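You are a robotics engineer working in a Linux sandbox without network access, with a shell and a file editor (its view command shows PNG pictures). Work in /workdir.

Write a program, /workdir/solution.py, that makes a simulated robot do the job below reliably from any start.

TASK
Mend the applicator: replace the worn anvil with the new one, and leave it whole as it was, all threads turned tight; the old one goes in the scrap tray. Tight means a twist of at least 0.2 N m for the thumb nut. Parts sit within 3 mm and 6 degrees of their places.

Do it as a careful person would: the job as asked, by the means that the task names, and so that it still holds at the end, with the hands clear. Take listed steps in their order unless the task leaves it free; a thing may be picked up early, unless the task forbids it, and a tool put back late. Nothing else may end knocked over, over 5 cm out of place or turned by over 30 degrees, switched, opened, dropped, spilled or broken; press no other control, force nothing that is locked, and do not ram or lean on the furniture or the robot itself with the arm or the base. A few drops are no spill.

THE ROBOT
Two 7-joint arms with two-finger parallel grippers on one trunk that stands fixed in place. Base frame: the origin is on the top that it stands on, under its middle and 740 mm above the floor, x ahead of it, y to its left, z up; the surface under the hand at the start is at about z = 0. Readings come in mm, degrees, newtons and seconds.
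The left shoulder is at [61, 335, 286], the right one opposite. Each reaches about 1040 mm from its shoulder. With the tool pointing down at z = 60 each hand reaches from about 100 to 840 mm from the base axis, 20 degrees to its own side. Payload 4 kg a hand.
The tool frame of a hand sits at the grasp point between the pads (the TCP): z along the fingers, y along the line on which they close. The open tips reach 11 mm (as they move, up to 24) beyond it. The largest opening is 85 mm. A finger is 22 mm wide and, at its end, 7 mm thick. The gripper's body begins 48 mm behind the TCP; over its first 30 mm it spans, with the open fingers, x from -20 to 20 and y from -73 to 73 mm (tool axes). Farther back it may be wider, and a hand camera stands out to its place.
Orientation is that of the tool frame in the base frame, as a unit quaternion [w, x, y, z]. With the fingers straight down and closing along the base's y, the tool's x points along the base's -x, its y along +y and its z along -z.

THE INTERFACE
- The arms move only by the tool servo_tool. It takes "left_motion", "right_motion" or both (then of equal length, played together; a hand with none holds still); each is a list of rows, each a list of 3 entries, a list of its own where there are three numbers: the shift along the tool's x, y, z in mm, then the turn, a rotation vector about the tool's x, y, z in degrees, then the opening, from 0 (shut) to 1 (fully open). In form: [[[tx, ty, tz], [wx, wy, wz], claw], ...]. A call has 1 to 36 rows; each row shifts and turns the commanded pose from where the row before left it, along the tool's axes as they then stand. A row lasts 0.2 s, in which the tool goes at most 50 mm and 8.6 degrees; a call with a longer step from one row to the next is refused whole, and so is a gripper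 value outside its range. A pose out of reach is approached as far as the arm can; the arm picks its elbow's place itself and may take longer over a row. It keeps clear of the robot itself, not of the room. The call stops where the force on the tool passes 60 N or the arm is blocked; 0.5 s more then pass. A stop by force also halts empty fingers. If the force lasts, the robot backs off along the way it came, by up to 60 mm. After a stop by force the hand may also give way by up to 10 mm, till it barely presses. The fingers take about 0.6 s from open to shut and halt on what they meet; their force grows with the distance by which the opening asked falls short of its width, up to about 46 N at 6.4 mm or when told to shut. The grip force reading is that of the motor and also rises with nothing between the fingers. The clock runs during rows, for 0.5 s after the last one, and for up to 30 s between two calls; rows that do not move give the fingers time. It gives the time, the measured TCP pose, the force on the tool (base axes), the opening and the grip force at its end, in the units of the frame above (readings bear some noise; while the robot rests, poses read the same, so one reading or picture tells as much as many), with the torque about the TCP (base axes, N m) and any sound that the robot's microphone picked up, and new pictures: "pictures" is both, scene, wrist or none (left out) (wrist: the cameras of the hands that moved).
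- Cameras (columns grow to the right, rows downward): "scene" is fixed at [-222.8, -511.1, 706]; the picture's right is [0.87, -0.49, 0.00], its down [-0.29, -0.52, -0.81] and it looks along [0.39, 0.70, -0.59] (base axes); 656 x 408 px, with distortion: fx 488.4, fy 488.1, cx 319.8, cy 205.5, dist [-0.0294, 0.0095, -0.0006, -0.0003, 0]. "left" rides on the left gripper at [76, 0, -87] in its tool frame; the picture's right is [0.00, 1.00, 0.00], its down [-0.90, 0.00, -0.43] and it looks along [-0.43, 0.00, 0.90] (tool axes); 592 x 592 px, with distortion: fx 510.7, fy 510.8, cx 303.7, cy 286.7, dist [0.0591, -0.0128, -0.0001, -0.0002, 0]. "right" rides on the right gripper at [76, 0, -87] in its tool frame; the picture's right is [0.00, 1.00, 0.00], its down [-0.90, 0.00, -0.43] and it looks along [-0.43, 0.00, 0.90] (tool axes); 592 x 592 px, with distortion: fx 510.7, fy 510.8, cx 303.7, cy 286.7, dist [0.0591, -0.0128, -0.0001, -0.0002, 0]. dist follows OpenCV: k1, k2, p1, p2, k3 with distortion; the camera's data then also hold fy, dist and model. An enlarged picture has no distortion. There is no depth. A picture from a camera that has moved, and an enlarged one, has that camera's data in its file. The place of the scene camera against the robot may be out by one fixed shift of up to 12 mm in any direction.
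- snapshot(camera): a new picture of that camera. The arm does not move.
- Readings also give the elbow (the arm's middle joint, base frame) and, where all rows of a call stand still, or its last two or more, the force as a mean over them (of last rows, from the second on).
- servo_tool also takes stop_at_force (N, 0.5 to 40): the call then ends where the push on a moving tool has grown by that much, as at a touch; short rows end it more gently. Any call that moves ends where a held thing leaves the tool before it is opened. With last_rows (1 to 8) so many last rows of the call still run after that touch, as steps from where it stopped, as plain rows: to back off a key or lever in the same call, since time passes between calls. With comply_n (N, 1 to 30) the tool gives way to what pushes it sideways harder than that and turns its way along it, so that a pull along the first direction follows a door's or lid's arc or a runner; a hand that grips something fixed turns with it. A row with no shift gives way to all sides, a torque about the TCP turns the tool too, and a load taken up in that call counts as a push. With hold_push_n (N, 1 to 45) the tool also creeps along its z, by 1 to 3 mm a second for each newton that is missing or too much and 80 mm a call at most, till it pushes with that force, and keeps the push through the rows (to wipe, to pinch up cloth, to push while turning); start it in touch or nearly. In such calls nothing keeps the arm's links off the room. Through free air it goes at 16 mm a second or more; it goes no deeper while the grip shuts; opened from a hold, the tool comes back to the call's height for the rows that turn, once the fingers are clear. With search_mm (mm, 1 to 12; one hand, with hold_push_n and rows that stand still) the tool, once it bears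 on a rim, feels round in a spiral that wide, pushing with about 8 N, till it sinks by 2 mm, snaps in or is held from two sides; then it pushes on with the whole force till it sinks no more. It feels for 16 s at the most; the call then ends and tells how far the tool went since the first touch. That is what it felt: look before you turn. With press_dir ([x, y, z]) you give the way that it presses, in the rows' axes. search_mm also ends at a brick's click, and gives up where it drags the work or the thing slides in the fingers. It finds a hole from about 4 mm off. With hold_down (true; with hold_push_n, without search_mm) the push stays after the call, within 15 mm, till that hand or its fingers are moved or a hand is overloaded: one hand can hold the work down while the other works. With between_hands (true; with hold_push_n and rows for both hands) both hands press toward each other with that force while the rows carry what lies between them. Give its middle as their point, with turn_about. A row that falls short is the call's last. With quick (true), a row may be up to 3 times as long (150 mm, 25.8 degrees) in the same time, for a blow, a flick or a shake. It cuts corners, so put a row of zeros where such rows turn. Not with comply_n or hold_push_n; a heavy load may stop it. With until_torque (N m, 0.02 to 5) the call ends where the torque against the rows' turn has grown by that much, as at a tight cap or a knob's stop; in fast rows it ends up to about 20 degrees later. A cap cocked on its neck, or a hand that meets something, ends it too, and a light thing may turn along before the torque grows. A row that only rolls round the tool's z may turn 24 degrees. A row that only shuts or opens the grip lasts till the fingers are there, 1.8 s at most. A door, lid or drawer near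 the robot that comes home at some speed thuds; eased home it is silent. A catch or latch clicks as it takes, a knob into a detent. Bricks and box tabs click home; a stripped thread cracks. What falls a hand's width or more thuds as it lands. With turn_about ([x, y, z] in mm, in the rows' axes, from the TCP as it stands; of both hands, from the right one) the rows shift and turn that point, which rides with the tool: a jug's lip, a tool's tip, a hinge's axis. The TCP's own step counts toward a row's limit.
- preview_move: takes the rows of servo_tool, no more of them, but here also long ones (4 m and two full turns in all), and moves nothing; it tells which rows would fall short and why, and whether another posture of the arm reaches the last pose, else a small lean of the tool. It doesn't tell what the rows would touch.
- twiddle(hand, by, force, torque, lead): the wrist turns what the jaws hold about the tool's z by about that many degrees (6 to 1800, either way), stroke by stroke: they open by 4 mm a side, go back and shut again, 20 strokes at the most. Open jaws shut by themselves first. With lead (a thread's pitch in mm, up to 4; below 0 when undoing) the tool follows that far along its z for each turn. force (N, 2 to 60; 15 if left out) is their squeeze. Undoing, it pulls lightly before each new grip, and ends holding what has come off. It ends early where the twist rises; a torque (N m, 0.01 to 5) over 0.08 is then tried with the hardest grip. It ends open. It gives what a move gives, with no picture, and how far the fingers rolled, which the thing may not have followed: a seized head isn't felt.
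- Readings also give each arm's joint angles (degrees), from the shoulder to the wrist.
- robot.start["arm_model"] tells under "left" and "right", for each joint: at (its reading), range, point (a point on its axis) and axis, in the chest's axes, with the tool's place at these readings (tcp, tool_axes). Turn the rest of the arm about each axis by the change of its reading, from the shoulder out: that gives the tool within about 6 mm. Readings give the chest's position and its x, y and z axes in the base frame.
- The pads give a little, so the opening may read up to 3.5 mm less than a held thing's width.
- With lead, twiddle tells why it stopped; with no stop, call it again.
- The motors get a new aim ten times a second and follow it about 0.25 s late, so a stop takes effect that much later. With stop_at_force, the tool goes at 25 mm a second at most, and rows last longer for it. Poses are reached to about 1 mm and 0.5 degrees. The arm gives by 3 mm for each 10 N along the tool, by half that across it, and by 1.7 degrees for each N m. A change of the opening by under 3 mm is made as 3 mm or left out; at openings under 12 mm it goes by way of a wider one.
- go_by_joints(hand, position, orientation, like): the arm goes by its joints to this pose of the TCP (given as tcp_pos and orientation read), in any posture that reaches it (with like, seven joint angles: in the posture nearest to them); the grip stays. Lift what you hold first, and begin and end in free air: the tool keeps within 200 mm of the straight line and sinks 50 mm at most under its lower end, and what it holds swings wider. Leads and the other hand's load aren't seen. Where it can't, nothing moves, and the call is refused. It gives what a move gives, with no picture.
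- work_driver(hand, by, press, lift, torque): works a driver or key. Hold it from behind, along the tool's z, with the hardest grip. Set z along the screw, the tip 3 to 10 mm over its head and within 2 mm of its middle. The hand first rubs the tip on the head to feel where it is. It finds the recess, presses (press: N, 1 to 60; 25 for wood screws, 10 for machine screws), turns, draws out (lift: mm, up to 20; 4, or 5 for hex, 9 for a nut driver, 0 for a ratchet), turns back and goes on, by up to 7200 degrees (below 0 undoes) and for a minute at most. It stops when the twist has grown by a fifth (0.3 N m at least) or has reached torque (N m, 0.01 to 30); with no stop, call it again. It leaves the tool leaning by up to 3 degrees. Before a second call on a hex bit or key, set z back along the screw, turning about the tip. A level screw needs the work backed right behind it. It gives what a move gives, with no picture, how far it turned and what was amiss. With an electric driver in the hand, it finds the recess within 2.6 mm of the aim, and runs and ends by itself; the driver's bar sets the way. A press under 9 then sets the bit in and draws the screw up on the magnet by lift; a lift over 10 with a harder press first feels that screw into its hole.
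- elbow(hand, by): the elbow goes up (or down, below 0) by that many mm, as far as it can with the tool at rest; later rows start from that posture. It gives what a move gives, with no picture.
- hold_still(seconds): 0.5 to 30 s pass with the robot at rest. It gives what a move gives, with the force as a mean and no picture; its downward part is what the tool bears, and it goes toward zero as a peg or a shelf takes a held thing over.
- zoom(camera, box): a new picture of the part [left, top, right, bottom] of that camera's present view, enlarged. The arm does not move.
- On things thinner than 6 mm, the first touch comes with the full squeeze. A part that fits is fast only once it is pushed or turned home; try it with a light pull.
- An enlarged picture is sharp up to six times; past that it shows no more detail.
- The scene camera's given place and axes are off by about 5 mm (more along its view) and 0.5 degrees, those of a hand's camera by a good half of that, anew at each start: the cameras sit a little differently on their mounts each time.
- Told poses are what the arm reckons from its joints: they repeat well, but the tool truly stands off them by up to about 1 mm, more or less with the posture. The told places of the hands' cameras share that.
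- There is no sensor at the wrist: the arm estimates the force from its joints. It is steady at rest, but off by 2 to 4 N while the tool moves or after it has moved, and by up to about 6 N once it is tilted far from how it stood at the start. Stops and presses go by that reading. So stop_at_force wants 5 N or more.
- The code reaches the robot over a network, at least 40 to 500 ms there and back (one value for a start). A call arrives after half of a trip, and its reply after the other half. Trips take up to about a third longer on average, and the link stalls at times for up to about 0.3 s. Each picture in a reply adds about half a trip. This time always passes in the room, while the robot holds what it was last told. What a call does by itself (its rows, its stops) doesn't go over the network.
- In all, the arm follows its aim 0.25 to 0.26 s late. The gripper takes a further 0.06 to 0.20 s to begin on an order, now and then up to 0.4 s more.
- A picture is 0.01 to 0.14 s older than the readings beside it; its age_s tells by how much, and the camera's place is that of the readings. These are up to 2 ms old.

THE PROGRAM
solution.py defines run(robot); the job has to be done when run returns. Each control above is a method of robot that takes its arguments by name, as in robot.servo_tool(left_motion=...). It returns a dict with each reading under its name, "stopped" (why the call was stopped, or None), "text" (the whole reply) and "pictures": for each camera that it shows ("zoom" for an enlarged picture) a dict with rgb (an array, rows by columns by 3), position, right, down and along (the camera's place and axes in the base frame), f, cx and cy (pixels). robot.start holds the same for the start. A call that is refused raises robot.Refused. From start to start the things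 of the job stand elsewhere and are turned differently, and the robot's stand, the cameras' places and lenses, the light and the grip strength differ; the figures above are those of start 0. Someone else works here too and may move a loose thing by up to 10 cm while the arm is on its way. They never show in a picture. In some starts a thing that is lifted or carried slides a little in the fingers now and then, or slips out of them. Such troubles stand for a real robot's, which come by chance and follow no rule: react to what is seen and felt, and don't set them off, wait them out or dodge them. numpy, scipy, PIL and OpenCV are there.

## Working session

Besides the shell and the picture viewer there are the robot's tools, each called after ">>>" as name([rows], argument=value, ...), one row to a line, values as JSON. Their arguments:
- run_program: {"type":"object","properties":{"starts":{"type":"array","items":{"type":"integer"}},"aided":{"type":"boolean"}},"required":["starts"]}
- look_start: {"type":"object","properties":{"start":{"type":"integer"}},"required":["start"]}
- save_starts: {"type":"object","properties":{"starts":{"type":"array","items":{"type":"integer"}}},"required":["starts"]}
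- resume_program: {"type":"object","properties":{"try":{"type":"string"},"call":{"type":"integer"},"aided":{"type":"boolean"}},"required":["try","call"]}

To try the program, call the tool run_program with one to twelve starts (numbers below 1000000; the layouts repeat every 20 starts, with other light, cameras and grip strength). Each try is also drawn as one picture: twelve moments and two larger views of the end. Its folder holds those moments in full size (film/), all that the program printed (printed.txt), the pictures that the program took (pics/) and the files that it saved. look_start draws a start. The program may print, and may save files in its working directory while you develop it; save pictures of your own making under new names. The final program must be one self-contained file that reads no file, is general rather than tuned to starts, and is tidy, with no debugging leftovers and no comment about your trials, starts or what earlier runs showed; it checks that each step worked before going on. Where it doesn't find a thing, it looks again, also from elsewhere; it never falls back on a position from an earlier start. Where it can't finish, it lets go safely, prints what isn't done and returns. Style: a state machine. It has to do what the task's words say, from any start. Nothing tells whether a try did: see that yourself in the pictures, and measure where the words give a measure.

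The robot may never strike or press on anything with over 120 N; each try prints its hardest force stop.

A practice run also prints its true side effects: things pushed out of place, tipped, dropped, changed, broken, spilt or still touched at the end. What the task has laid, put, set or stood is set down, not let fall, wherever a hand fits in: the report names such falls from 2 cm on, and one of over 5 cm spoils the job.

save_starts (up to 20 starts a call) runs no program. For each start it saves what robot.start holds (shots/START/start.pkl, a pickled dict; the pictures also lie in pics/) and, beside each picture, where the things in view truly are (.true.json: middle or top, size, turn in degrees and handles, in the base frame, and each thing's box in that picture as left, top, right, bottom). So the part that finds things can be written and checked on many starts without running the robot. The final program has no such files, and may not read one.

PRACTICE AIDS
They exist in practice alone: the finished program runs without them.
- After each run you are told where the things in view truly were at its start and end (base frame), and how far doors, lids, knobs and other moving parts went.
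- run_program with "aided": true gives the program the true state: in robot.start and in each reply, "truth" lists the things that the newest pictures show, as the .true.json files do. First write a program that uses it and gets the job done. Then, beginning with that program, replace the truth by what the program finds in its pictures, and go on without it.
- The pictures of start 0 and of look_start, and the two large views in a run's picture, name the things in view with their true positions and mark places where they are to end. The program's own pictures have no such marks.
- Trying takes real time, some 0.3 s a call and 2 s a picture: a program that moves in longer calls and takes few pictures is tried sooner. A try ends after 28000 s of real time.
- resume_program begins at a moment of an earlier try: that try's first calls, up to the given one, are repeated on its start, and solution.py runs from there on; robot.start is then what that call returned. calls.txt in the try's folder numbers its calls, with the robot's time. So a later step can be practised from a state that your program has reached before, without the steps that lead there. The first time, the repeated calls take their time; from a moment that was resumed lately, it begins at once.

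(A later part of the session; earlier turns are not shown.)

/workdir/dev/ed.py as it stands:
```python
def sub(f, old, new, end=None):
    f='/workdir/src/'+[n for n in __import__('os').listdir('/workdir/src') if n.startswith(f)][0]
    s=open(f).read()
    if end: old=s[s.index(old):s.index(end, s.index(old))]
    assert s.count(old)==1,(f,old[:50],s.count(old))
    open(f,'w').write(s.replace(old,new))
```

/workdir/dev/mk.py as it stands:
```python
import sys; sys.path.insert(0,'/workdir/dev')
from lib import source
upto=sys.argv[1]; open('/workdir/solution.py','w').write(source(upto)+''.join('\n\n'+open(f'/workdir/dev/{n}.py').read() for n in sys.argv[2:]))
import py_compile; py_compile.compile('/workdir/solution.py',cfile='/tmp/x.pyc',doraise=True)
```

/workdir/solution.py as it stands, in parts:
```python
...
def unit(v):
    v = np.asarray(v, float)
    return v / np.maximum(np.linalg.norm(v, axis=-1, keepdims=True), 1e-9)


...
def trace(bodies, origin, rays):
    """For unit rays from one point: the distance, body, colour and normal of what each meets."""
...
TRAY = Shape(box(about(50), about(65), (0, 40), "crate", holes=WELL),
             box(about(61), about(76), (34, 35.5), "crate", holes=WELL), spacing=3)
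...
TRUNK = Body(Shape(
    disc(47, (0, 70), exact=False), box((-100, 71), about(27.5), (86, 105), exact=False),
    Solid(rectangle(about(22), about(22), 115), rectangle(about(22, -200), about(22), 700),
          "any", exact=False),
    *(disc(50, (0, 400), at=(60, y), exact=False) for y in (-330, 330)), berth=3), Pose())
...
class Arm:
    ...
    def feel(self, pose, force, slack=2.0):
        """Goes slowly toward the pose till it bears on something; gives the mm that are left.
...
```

```bash
cd /workdir; for s in 162 169; do echo "--- $s"; grep -E 'fit TRAY|== (survey|set_down worn|check_tray|draw_tray)' runs/028_start$s/log.txt | cut -c1-150 | head -16; done; sed -n '/^def trace/,/^def /p' src/10_geometry.py; sed -n '/^def align/,/^def /p' src/20_pictures.py
```

```text
--- 162
== survey None -> None (call 3, real 14)
    fit TRAY sup 0.58 moved [3.15, -2.58, 1.46] [0.06, -0.05, 0.04] -> [ 169.7 -119.6    1.5] yaw 0.04 tilt [-0.1 -0.1]
    fit TRAY sup 0.58 moved [3.15, -2.58, 1.46] [0.06, -0.07, 12.05] -> [ 169.7 -119.6    1.5] yaw -179.95 tilt [-0.1 -0.1]
    fit TRAY sup 0.23 moved [-0.2, 0.24, -0.09] [0.01, -0.01, -0.29] -> [ 166.4 -116.8   -0.1] yaw 107.71 tilt [-0. -0.]
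    fit TRAY sup 0.22 moved [3.97, -0.17, -0.4] [-0.0, 0.0, -1.64] -> [ 170.5 -117.2   -0.4] yaw 70.36 tilt [0. 0.]
    fit TRAY sup 0.25 moved [1.15, -0.56, -0.61] [0.04, 0.0, -13.62] -> [ 177.6 -117.6   -0.6] yaw 22.38 tilt [-0. -0.]
== set_down worn anvil -> tray (call 264, real 1442)
    fit TRAY sup 0.45 moved [3.61, 0.96, 2.53] [-0.0, 0.06, 0.02] -> [ 173.3 -118.7    4. ] yaw -179.93 tilt [-0.  -0.1]
== draw_tray worn anvil -> seat (call 584, real 2904)
    fit TRAY sup 0.55 moved [-0.45, -1.2, 1.06] [0.01, 0.04, 0.05] -> [ 172.9 -119.9    5. ] yaw -179.88 tilt [ 0.  -0.1]
== check_tray worn anvil -> seat (call 600, real 2951)
    fit TRAY sup 0.17 moved [-0.09, 1.66, -9.54] [0.77, -6.24, 8.71] -> [ 175.4 -116.6   -5.4] yaw -171.22 tilt [-6.1 -1.3]
    fit TRAY sup 0.49 moved [15.42, 0.7, 1.16] [0.01, -0.0, 8.91] -> [ 262.7 -103.2    1.2] yaw 8.91 tilt [ 0. -0.]
    fit TRAY sup 0.28 moved [11.74, -1.54, 0.65] [0.01, 0.0, 10.33] -> [ 259.1 -105.4    0.7] yaw 178.33 tilt [ 0. -0.]
    fit TRAY sup 0.25 moved [9.32, 2.38, -0.44] [-0.01, -0.01, -7.98] -> [ 256.7 -101.5   -0.4] yaw 28.02 tilt [-0.  0.]
    fit TRAY sup 0.20 moved [3.36, 2.76, 0.0] [0.01, -0.0, -4.47] -> [ 250.7 -101.1    0. ] yaw 127.53 tilt [-0. -0.]
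--- 169
== survey None -> None (call 3, real 15)
    fit TRAY sup 0.56 moved [3.01, -2.37, 2.0] [0.05, -0.06, -0.31] -> [ 169.  -121.4    2. ] yaw -0.31 tilt [-0.1 -0. ]
    fit TRAY sup 0.56 moved [3.01, -2.37, 2.01] [0.04, -0.07, 11.69] -> [ 169.  -121.4    2. ] yaw 179.69 tilt [-0.1 -0. ]
    fit TRAY sup 0.21 moved [-0.08, 0.57, 0.46] [-0.01, -0.01, -0.6] -> [ 165.9 -118.5    0.5] yaw 107.40 tilt [-0.  0.]
    fit TRAY sup 0.20 moved [0.63, 1.14, -0.15] [0.01, -0.01, 0.04] -> [ 166.6 -117.9   -0.1] yaw 72.04 tilt [-0. -0.]
    fit TRAY sup 0.23 moved [0.76, -1.92, -0.19] [0.01, -0.02, -15.4] -> [ 176.6 -121.    -0.2] yaw 20.60 tilt [-0. -0.]
== set_down worn anvil -> tray (call 264, real 1497)
    fit TRAY sup 0.42 moved [4.12, 0.45, 2.22] [0.01, 0.07, 0.13] -> [ 173.1 -121.     4.2] yaw -0.18 tilt [ 0.  -0.1]
== draw_tray worn anvil -> seat (call 584, real 3182)
    fit TRAY sup 0.52 moved [-3.11, -0.87, -1.13] [-0.0, 0.01, -0.02] -> [ 170.  -121.9    3.1] yaw -0.20 tilt [ 0. -0.]
== check_tray worn anvil -> seat (call 601, real 3236)
    fit TRAY sup 0.10 moved [1.07, 1.47, -12.1] [1.28, 0.5, -4.53] -> [ 174.  -119.1   -7.9] yaw -4.70 tilt [ 0.5 -1.4]
    fit TRAY sup 0.54 moved [-8.08, 5.96, 1.8] [0.0, -0.02, 0.03] -> [ 100.9 -100.2    1.8] yaw 156.03 tilt [-0. -0.]
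    fit TRAY sup 0.30 moved [-7.97, 0.79, -0.42] [-0.01, 0.02, -16.65] -> [ 101.  -105.4   -0.4] yaw -16.65 tilt [0. 0.]
    fit TRAY sup 0.21 moved [0.47, -8.63, -0.37] [-0.02, -0.02, -0.47] -> [ 99.6 -95.1  18.6] yaw 71.53 tilt [-0.  0.]
    fit TRAY sup 0.18 moved [-3.85, 5.54, -0.01] [-0.0, 0.01, 0.75] -> [ 105.1 -100.7   -0. ] yaw 36.75 tilt [0. 0.]
def trace(bodies, origin, rays):
    """For unit rays from one point: the distance, body, colour and normal of what each meets."""
    distance, which = np.full(len(rays), np.inf), np.full(len(rays), -1)
    colour, normal = np.full(len(rays), -1), np.zeros((len(rays), 3))
    for index, body in enumerate(bodies):
        start, local = body.pose.inverse().points(origin), rays @ body.pose.R
        for solid in body.shape.solids:
            toward = solid.middle - start
            near = np.flatnonzero(toward @ toward - (local @ toward) ** 2 < solid.radius ** 2)
            reach, facing = solid.hit(start, local[near])
            closer = reach < distance[near]
            near, facing = near[closer], facing[closer] @ body.pose.R.T
            distance[near], which[near], normal[near] = reach[closer], index, facing
            colour[near] = np.where(facing[:, 2] > 0.75, COLOUR[solid.top], COLOUR[solid.side])
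    return distance, which, colour, normal
def align(edges, slopes, so_far, search):
    """The change of parameters that lays the edges on the pictures', and the share that then fit.

    Parameters count in units of their expected spread; `so_far` is how far they have gone.
    """
    offsets, strengths = (np.vstack([getattr(e, name) for e in edges])
                          for name in ("offsets", "strengths"))
    grain = np.maximum(0.9, 0.22 * np.concatenate([e.scale for e in edges]))[:, None]

    def merit(guesses, blur, every=1):
        shifts = guesses @ slopes[::every].T
        miss = (offsets[::every] - shifts[..., None]) / (blur * grain[::every])
        match = np.max(strengths[::every] * np.exp(-0.5 * miss ** 2), -1)
        return every * np.log(match + 0.1).sum(-1) - 4 * np.sum((guesses + so_far) ** 2, -1)

    def descend(guess, blurs):
        for blur in blurs:
            miss = (offsets - (slopes @ guess)[:, None]) / (blur * grain)
            match = strengths * np.exp(-0.5 * miss ** 2)
            mass = match.sum(1) + 1e-9
            weighted = slopes.T * mass / (mass + 0.1) / (2 * blur * grain[:, 0]) ** 2
            guess = np.linalg.solve(weighted @ slopes + np.eye(len(guess)),
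                                    weighted @ (np.sum(match * offsets, 1) / mass) - so_far)
        return guess

    fine = [2, 2, 1.5, 1.5, 1, 1, 1, 1]
    found = [descend(0 * so_far, fine)]
    if search:
        guesses = np.random.default_rng(0).normal(size=(1200, len(so_far))) - so_far
        ranks = np.argsort(-merit(guesses, 5, 1 + len(slopes) // 300))
        found += [descend(guess, [6, 5, 4, 4, 3, 3] + fine) for guess in guesses[ranks[:8]]]
    best = found[np.argmax(merit(np.array(found), 1))]
    miss = (offsets - (slopes @ best)[:, None]) / (1.5 * grain)
    return best, float(np.mean(np.max(strengths * np.exp(-0.5 * miss ** 2), 1)))


def fit(views, body, others, spread, axes=Pose()):
```

```bash
cd /workdir/dev; PYTHONPATH=. python - <<'EOF'
from ed import sub
sub('40', '''        self.floor = np.maximum(0, 1e5 - trace([b for b in known if b is not TRUNK], sky,
                                               unit(self.places * [1, 1, 0] - sky))[0])
''', '''        bases = [] if shape is TRAY else [body for body in known if body is not TRUNK]
        self.floor = np.maximum(0, 1e5 - trace(bases, sky, unit(self.places * [1, 1, 0] - sky))[0])
''')
sub('80', 'if arm.feel(tray.pose @ grasp, 12) > 2.5:', 'if arm.feel(tray.pose @ grasp, 12, slack=5) > 5:')
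EOF
cd ..; export OMP_NUM_THREADS=1; awk 'length>100{print FILENAME": "FNR}' src/*.py; python dev/mk.py 99; wc -l solution.py; python -m pyflakes solution.py 2>/dev/null || echo "no pyflakes"; grep -n -i -E 'open\(|pickle|truth|debug|start [0-9]|trial run|todo' solution.py; cp -r src /tmp/src_v24; cp solution.py /tmp/solution_v24.py; md5sum solution.py; cat dev/p1.py | head -30
```

```text
1990 solution.py
no pyflakes
3ad8f0f4695e5866bdc531992827d00e  solution.py
import sys; sys.path.insert(0,'/workdir/dev')
import c1, time
from c1 import truth_scene, view_of, dirname
from lib import *
G=load(); globals().update({k:v for k,v in G.items() if not k.startswith('__')})
class FakeArm:
    def __init__(s): s.aim=downward((200,60,340),-90); s.opening=85
    def reaches(s,poses): return True
def scene(s):
    T=truth_scene(s); job=Job.__new__(Job); job.arm=FakeArm(); c=job.cell=Cell(job.arm); cam=c1.Camera()
    V=[view_of(f'{dirname(s)}/{n}',cam) for n in('sC','sA','sB') if glob.glob(f'/workdir/runs/{dirname(s)}/{n}.pkl')]; cam.balance(V); c.ground=c1.Ground(V)
    P=lambda b:Pose(b.pose.p,b.pose.R)
    c.frame=Body(FRAME,P(T[0])); c.tray=Body(TRAY,P(T[8])); c.nest=Body(NEST,P(T[0])); c.fixtures=[TRUNK,Body(LEAFLET,P(T[9])),c.frame,c.nest,c.tray]; job.moves=0; job.part=job.tray_home=None
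    for n in KINDS:
        p=c.parts[n]=Part(n,Pose(),'seat'); p.pose=c.frame.pose@p.seat
    c.parts['new anvil'].pose=P(T[10]); c.parts['new anvil'].where='bench'; c.parts['new anvil'].home=False
    return job
def draw(job,label):
    c=job.cell; h=Room(c.bodies()).footprints()*40.; im=np.full((*h.shape,3),255,np.uint8); im[~c.ground.bare]=(200,200,255); im[h>0]=np.clip(220-h[h>0,None]*1.5,0,255)
    for n,p in c.parts.items():
        if p.where!='seat':
            r,k=cells_of(p.pose.points(p.shape.outline)); im[r,k]={'ram':(255,0,0),'guide':(0,160,255),'keeper':(0,0,0),'new anvil':(0,200,0),'worn anvil':(0,0,255)}.get(n,(200,0,200))
    im=im[50:230,80:330][::-1,::-1].copy(); im=cv2.resize(im,None,fx=1.5,fy=1.5,interpolation=cv2.INTER_NEAREST); cv2.putText(im,label,(3,14),0,.5,(0,0,200),1); return im
if __name__=='__main__':
  for s in map(int,sys.argv[1:]):
    job=scene(s); c=job.cell; out=[]; lv=[]; t0=time.time(); im=None
    try:
        job.arm.opening=30; job.part=c.parts['new anvil']; c.plan(job.part,'seat') and c.awaited.add(job.part)
        for k in range(20):
            if job.choose()==job.finish: break
```

```bash
cd /workdir; cat src/10_geometry.py; sed -n '1,/^def align/p' src/20_pictures.py; sed -n '/^def agreement/,$p' src/20_pictures.py
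```

```text
# ---------------------------------------------------------------- geometry

UP = np.array([0.0, 0.0, 1.0])


def rotation(axis, degrees):
    axis = np.eye(3)["xyz".index(axis)] if isinstance(axis, str) else unit(axis)
    return Rotation.from_rotvec(np.radians(degrees) * axis).as_matrix()


def unit(v):
    v = np.asarray(v, float)
    return v / np.maximum(np.linalg.norm(v, axis=-1, keepdims=True), 1e-9)


def angle_between(a, b):
    return float(np.degrees(np.arccos(np.clip(unit(a) @ unit(b), -1, 1))))


def heading(v):
    return float(np.degrees(np.arctan2(v[1], v[0])))


def wrapped(degrees, period=360.0):
    return (degrees + period / 2) % period - period / 2


class Pose:
    """A place and an orientation; a @ b is the pose b, given in the frame a."""

    def __init__(self, p=(0, 0, 0), R=np.eye(3)):
        self.p, self.R = np.array(p, float), np.array(R, float)

    def __matmul__(self, other):
        return Pose(self.p + self.R @ other.p, self.R @ other.R)

    def inverse(self):
        return Pose(-self.R.T @ self.p, self.R.T)

    def points(self, local):
        return np.asarray(local, float) @ self.R.T + self.p

    def shifted(self, by):
        return Pose(self.p + by, self.R)

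    def raised(self, by):
        return self.shifted(by * UP)

    def spun(self, degrees):
        """Turned about the vertical through its own origin."""
        return Pose(self.p, rotation("z", degrees) @ self.R)

    def rolled(self, degrees):
        """Turned about its own z."""
        return Pose(self.p, self.R @ rotation("z", degrees))

    def turn_to(self, other):
        """The rotation vector, in degrees and own axes, that leads to the other orientation."""
        return Rotation.from_matrix(self.R.T @ other.R).as_rotvec(degrees=True)

    def gap_to(self, other):
        return np.linalg.norm(other.p - self.p), np.linalg.norm(self.turn_to(other))


def is_near(pose, other, distance, angle):
    return bool(np.all(np.less(pose.gap_to(other), (distance, angle))))


class Solid:
    """A convex body between two anticlockwise outlines, less its holes.

    `top` is the colour of its level faces and `side` that of the others. The edges of a body
    that is not `exact` are not measured: it only hides things and takes up room.
    """

    def __init__(self, low, high, top, side=None, holes=(), exact=True):
        self.low, self.high = np.array(low, float), np.array(high, float)
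        self.top, self.side, self.holes, self.exact = top, side or top, holes, exact
        self.round = len(self.low) > 12
        sides = unit(np.cross(np.roll(self.low, -1, 0) - self.low, self.high - self.low))
        cap = unit(np.cross(self.high[1] - self.high[0], self.high[2] - self.high[1]))
        base = unit(np.cross(self.low[2] - self.low[1], self.low[1] - self.low[0]))
        self.normals = np.vstack([sides, cap, base])
        self.offsets = np.sum(self.normals * np.vstack([self.low, self.high[0], self.low[0]]), 1)
        self.corners = np.vstack([self.low, self.high])
        self.middle = self.corners.mean(0)
        self.radius = np.linalg.norm(self.corners - self.middle, axis=1).max()

    def moved(self, pose):
        return Solid(pose.points(self.low), pose.points(self.high), self.top, self.side,
                     [hole.moved(pose) for hole in self.holes], self.exact)

    def distance(self, points):
        """How far each point is outside, at the least. Holes count as open at the top."""
        outside = np.max(points @ self.normals.T - self.offsets, 1)
        for hole in self.holes:
            walls = np.delete(points @ hole.normals.T - hole.offsets, -2, 1)
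            outside = np.maximum(outside, -walls.max(1))
        return outside

    def span(self, origin, rays):
        """Where unit rays enter and leave the full body, and through which faces."""
        slope = rays @ self.normals.T
        slope[np.abs(slope) < 1e-9] = 1e-9
        reach = (self.offsets - self.normals @ origin) / slope
        enter, leave = np.where(slope < 0, reach, -np.inf), np.where(slope > 0, reach, np.inf)
        return enter.max(1), leave.min(1), enter.argmax(1), leave.argmin(1)

    def hit(self, origin, rays):
        """The distance along each ray to the surface (inf for a miss) and the normal there."""
        near, far, face, _ = self.span(origin, rays)
        normal = self.normals[face]
        for hole in self.holes:
            enter, leave, _, wall = hole.span(origin, rays)
            inside = (enter <= near + 1e-3) & (near < leave)
            near = np.where(inside, leave, near)
            normal[inside] = -hole.normals[wall[inside]]
        return np.where((near < far - 1e-3) & (near > 0), near, np.inf), normal

    def edges(self, spacing):
        """Rows of point, tangent and the normals of the two faces, along every edge."""
        rows, count = [], len(self.low)
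        for k in range(count):
            after = (k + 1) % count
            creases = [(self.low[k], self.low[after], 0), (self.high[k], self.high[after], 0),
                       (self.low[k], self.high[k], self.round)]
            for a, b, smooth in creases:
                n = max(1, round(np.linalg.norm(b - a) / spacing))
                points = a + np.outer((np.arange(n) + 0.5) / n, b - a)
                rest = np.r_[unit(b - a), smooth * self.normals[k - 1], smooth * self.normals[k]]
                rows.append(np.hstack([points, np.tile(rest, (n, 1))]))
        return np.vstack(rows + [hole.edges(spacing) for hole in self.holes])

    def outline(self, spacing):
        """Points along the outer edges, corners included."""
        step = 2 if self.round else 1
        bare = Solid(self.low[::step], self.high[::step], self.top)
        return np.vstack([bare.corners, bare.edges(spacing)[:, :3]])


def rectangle(x, y, z):
    return [(x[0], y[0], z), (x[1], y[0], z), (x[1], y[1], z), (x[0], y[1], z)]


def about(half, middle=0.0):
    return middle - half, middle + half


def box(x, y, z, top="any", **more):
    return Solid(rectangle(x, y, z[0]), rectangle(x, y, z[1]), top, **more)


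def disc(radius, z, top="any", at=(0, 0), taper=0.0, **more):
    angles = np.linspace(0, 2 * np.pi, 28, endpoint=False)
    ring = np.c_[np.cos(angles), np.sin(angles)] * 1.003
    return Solid(*(np.c_[ring * r + at, np.full(len(ring), level)]
                   for r, level in zip((radius, radius - taper), z)), top, **more)


class Shape:
    """The solids of one rigid thing, in its own frame; the hand keeps `berth` mm from it."""

    def __init__(self, *solids, spacing=1.5, berth=6):
        self.solids, self.berth = solids, berth
        self.outline = np.vstack([s.outline(10) for s in solids])
        self.colours = {COLOUR[name] for s in solids for name in (s.top, s.side)}
        self.edges = np.vstack([s.edges(spacing) for s in solids if s.exact] + [np.zeros((0, 12))])
        self.corners = np.vstack([s.corners for s in solids])
        self.middle = (self.corners.min(0) + self.corners.max(0)) / 2
        self.radius = np.linalg.norm(self.corners - self.middle, axis=1).max()

    def resting_height(self, turn):
        """How high its middle is above its lowest point, when it is so turned."""
        return -np.min((self.corners - self.middle) @ turn[2])


class Body:
    """A shape at a pose in the base frame."""

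    def __init__(self, shape, pose):
        self.shape, self.pose = shape, pose

    @property
    def middle(self):
        return self.pose.points(self.shape.middle)


def trace(bodies, origin, rays):
    """For unit rays from one point: the distance, body, colour and normal of what each meets."""
    distance, which = np.full(len(rays), np.inf), np.full(len(rays), -1)
    colour, normal = np.full(len(rays), -1), np.zeros((len(rays), 3))
    for index, body in enumerate(bodies):
        start, local = body.pose.inverse().points(origin), rays @ body.pose.R
        for solid in body.shape.solids:
            toward = solid.middle - start
            near = np.flatnonzero(toward @ toward - (local @ toward) ** 2 < solid.radius ** 2)
            reach, facing = solid.hit(start, local[near])
            closer = reach < distance[near]
            near, facing = near[closer], facing[closer] @ body.pose.R.T
            distance[near], which[near], normal[near] = reach[closer], index, facing
            colour[near] = np.where(facing[:, 2] > 0.75, COLOUR[solid.top], COLOUR[solid.side])
    return distance, which, colour, normal
# ---------------------------------------------------------------- pictures

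# Ranges of log(red / green), log(blue / green) and log brightness against the bench top.
TINTS = {
    "any": [(-9, 9), (-9, 9), (-9, 9)],
    "bench": [(-0.27, -0.15), (0.12, 0.27), (-0.9, 0.6)],
    "steel": [(-0.03, 0.14), (-0.17, 0.03), (-0.7, 0.8)],
    "green": [(-1.7, -0.5), (-1.1, -0.22), (-1.6, 0.1)],
    "paint": [(-1.0, -0.5), (-0.5, -0.22), (-2.0, 0.1)],
    "brass": [(0.15, 0.36), (-1.2, -0.62), (-1.3, 0.5)],
    "dark": [(-0.2, 0.18), (-0.2, 0.17), (-3, -0.75)],
    "red": [(0.9, 2.5), (-0.35, 0.3), (-2, 0.2)],
    "crate": [(0.9, 2.5), (-0.03, 0.3), (-2, 0.2)],
    "brown": [(0.25, 1.5), (-0.6, -0.22), (-2.2, -0.2)],
    "white": [(0.0, 0.1), (-0.11, 0.02), (0.35, 2)],
}
COLOUR = {name: index for index, name in enumerate(TINTS)}
TINT_RANGES = np.array(list(TINTS.values()), np.float32)
TINT_SLACK = np.array([0.05, 0.06, 0.15], np.float32)
BENCH_RGB = np.array([0.81, 1.01, 1.23], np.float32)


def tint_of(rgb):
    level = np.log(rgb + 0.06)
    return np.stack([level[..., 0] - level[..., 1], level[..., 2] - level[..., 1],
                     level.mean(-1)], -1)


def likeness(tint, colour):
    """From 0 to 1: how well the tints suit a colour, or each its own colour."""
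    ranges = TINT_RANGES[colour]
    outside = np.maximum(0, np.maximum(ranges[..., 0] - tint, tint - ranges[..., 1]))
    return np.exp(-0.5 * np.sum((outside / TINT_SLACK) ** 2, -1))


class Camera:
    """What is learnt of the hand camera: its error of place and the gain of its colours."""

    def __init__(self):
        self.error, self.gain = Pose(), np.full(3, 1 / 90, np.float32)

    def balance(self, views):
        """Sets the gain so that the blue bench top has its known colour."""
        rgb = np.vstack([view.raw[::4, ::4].reshape(-1, 3) for view in views])
        blue = (rgb[:, 2] > 1.2 * rgb[:, 0]) & (rgb[:, 2] > 1.05 * rgb[:, 1]) & (rgb[:, 1] > 40)
        if blue.mean() > 0.02:
            self.gain = BENCH_RGB / np.median(rgb[blue], 0)


class View:
    """One picture, free of distortion, with the bodies that were in the hand at the time."""

    def __init__(self, picture, camera, near_bodies=()):
        self.camera, self.near_bodies = camera, list(near_bodies)
        self.f, self.centre = picture["f"], np.array([picture["cx"], picture["cy"]])
        self.told = Pose(picture["position"], Rotation.from_matrix(
            np.c_[picture["right"], picture["down"], picture["along"]]).as_matrix())
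        self.raw = cv2.GaussianBlur(picture["rgb"].astype(np.float32), (0, 0), 0.8)
        self.size = np.array(self.raw.shape[1::-1])

    @property
    def pose(self):
        return self.told @ self.camera.error

    def project(self, points):
        local = self.pose.inverse().points(points)
        depth = np.maximum(local[..., 2:], 1.0)
        return self.f * local[..., :2] / depth + self.centre, depth[..., 0]

    def rays(self, pixels):
        flat = (np.asarray(pixels, float) - self.centre) / self.f
        return unit(np.concatenate([flat, np.ones_like(flat[..., :1])], -1)) @ self.pose.R.T

    def on_level(self, pixels, height):
        rays, eye = self.rays(pixels), self.pose.p
        return eye + rays * (height - eye[2]) / np.minimum(rays[..., 2:], -0.05)

    def shows(self, pixels, border=4):
        return np.all((pixels > border) & (pixels < self.size - 1 - border), -1)

    def colours(self, pixels):
        """The balanced colours at a two-dimensional array of pixels."""
        return cv2.remap(self.raw, pixels.astype(np.float32), None, cv2.INTER_LINEAR,
                         borderMode=cv2.BORDER_REPLICATE) * self.camera.gain


class Edges:
    """The visible edge points of a body in one view, and the picture's edges near each."""

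    CANDIDATES = 4

    def __init__(self, view, body, others, reach_mm):
        self.view = view
        rows, eye = body.shape.edges, view.pose.p
        points = body.pose.points(rows[:, :3])
        along, before, after = (rows[:, k:k + 3] @ body.pose.R.T for k in (3, 6, 9))
        pixels, depth = view.project(points)
        outline = np.sum(before * (points - eye), 1) * np.sum(after * (points - eye), 1) <= 0
        along = view.project(points + along)[0] - pixels
        sidelong = np.linalg.norm(along, axis=1) > 0.25 * view.f / depth
        keep = outline & sidelong & view.shows(pixels)
        points, pixels, depth, along = points[keep], pixels[keep], depth[keep], unit(along[keep])
        across = along[:, ::-1] * [1, -1]
        scene = [body] + [b for b in [*others, *view.near_bodies] if b is not body]
        keep, sides = self._visible(scene, points, pixels, across)
        self.points, self.pixels, self.across = points[keep], pixels[keep], across[keep]
        self.count, self.scale = len(self.points), view.f / depth[keep]
        moved = view.project(self.points[:, None] + 0.1 * np.eye(3))[0] - self.pixels[:, None]
        self.gradient = np.sum(moved * self.across[:, None], 2) / 0.1
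        self.offsets = self.strengths = np.zeros((0, self.CANDIDATES))
        if self.count:
            reach = int(np.clip(reach_mm * np.median(self.scale), 4, 70))
            self._measure(along[keep], sides[:, keep], reach)

    def _visible(self, scene, points, pixels, across):
        """Which points part two unlike surfaces in plain sight, and the colours of those."""
        view, eye = self.view, self.view.pose.p
        rays = view.rays(np.vstack([pixels - 2 * across, pixels + 2 * across]))
        distance, which, colour, normal = (a.reshape(2, len(points), *a.shape[1:])
                                           for a in trace(scene, eye, rays))
        behind = np.minimum(distance, 1e4) - np.linalg.norm(points - eye, axis=1)
        slack = 1 + 6 * np.linalg.norm(points - eye, axis=1) / view.f
        own = (which == 0) & (np.abs(behind) < slack)
        unlike = ((colour[0] != colour[1]) | (np.sum(normal[0] * normal[1], 1) < 0.85)
                  | (behind.max(0) > 2 * slack))
        return own.any(0) & (behind.min(0) > -slack) & unlike, np.maximum(colour, 0)

    def _measure(self, along, sides, reach):
        """Finds the strongest steps of the right colours across each point."""
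        steps = np.arange(-reach - 3, reach + 4)
        line = self.pixels[:, None] + steps[:, None] * self.across[:, None]
        spread = 0.4 * self.scale[:, None] * along
        profile = np.mean([self.view.colours(line + k * spread[:, None]) for k in (-1, 0, 1)], 0)
        slope = np.linalg.norm(profile[:, 2:] - profile[:, :-2], axis=2)
        lower, middle, upper = slope[:, 1:-3], slope[:, 2:-2], slope[:, 3:-1]
        contrast = middle / (profile[:, 3:-3].mean(2) + 0.3)
        tint = tint_of(profile)
        suits = ((0.1 + 0.9 * likeness(tint[:, :-6], sides[0][:, None]))
                 * (0.1 + 0.9 * likeness(tint[:, 6:], sides[1][:, None])))
        peak = (middle >= lower) & (middle > upper) & self.view.shows(line[:, 3:-3])
        strength = peak * suits * contrast ** 2 / (contrast ** 2 + 0.09 ** 2)
        offset = steps[3:-3] + 0.5 * (upper - lower) / np.maximum(2 * middle - lower - upper, 1e-6)
        best = np.argsort(-strength, 1)[:, :self.CANDIDATES]
        self.strengths = np.take_along_axis(strength, best, 1)
        self.offsets = np.where(self.strengths > 0, np.take_along_axis(offset, best, 1), 0)

    def by_motion(self, frame):
        """Pixels of shift for each mm along, and each degree about, the axes of a frame."""
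        turn = np.radians(np.cross(self.points - frame.p, self.gradient))
        return np.hstack([self.gradient @ frame.R, turn @ frame.R])


def motion(values):
    return Pose(values[:3], Rotation.from_rotvec(values[3:], degrees=True).as_matrix())


def align(edges, slopes, so_far, search):
def agreement(views, body, others):
    """From 0 to 1: how well the worst suited of the body's colours shows where it should."""
    scores, area = {}, 0
    for view in views:
        corners = view.project(body.pose.points(body.shape.corners))[0].clip(0, view.size - 1)
        grid = np.stack(np.meshgrid(*np.linspace(corners.min(0), corners.max(0), 70).T), -1)
        scene = [body] + [b for b in [*others, *view.near_bodies] if b is not body]
        _, which, colour, _ = trace(scene, view.pose.p, view.rays(grid.reshape(-1, 2)))
        tint = tint_of(view.colours(grid)).reshape(-1, 3)
        area += np.sum(which == 0)
        for c in body.shape.colours - {COLOUR["any"]}:
            scores.setdefault(c, []).extend(likeness(tint[(which == 0) & (colour == c)], c))
    means = [np.mean(values) for values in scores.values() if len(values) > 40 + 0.05 * area]
    return min(means, default=0.0)


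def calibrate(views, body, finger_views):
    """Finds the camera's error of place, from the fingers and from a body on the bench that is
    seen from several sides. Gives the share of edges that then fit."""
    camera, seen = views[0].camera, [Body(body.shape, body.pose) for _ in views]
    camera.error = Pose()
    for view, trial in zip(views, seen):
        fit([view], trial, [], (4, 4, 4, 0.2, 0.2, 2))
    # From each side, the body seems to stand off its true place by the camera's error.
    slopes = np.vstack([np.c_[np.eye(3, 2), -view.told.R] for view in views])
    x, y, *shift = np.linalg.lstsq(slopes, np.concatenate([b.pose.p for b in seen]), rcond=None)[0]
    camera.error = Pose(shift)
    body.pose = Pose((x, y, 0), rotation("z", heading(sum(b.pose.R[:, 0] for b in seen))))
    spread, so_far = np.array([2, 2, 2, 0.4, 0.4, 0.4, 3, 3, 1, 0.02, 0.02, 1]), np.zeros(12)
    for reach in (4, 2.5, 1.5):
        frame = Pose(body.middle)
        edges = [Edges(view, body, [], reach) for view in views]
        slopes = [np.hstack([-e.by_motion(e.view.pose), e.by_motion(frame)]) for e in edges]
        for view in finger_views:
            edges.append(Edges(view, view.near_bodies[0], [], reach))
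            slopes.append(np.pad(-edges[-1].by_motion(view.pose), ((0, 0), (0, 6))))
        found, support = align(edges, np.vstack(slopes) * spread, so_far, search=reach > 3)
        camera.error = camera.error @ motion((found * spread)[:6])
        body.pose = frame @ motion((found * spread)[6:]) @ frame.inverse() @ body.pose
        so_far += found
    return support
```

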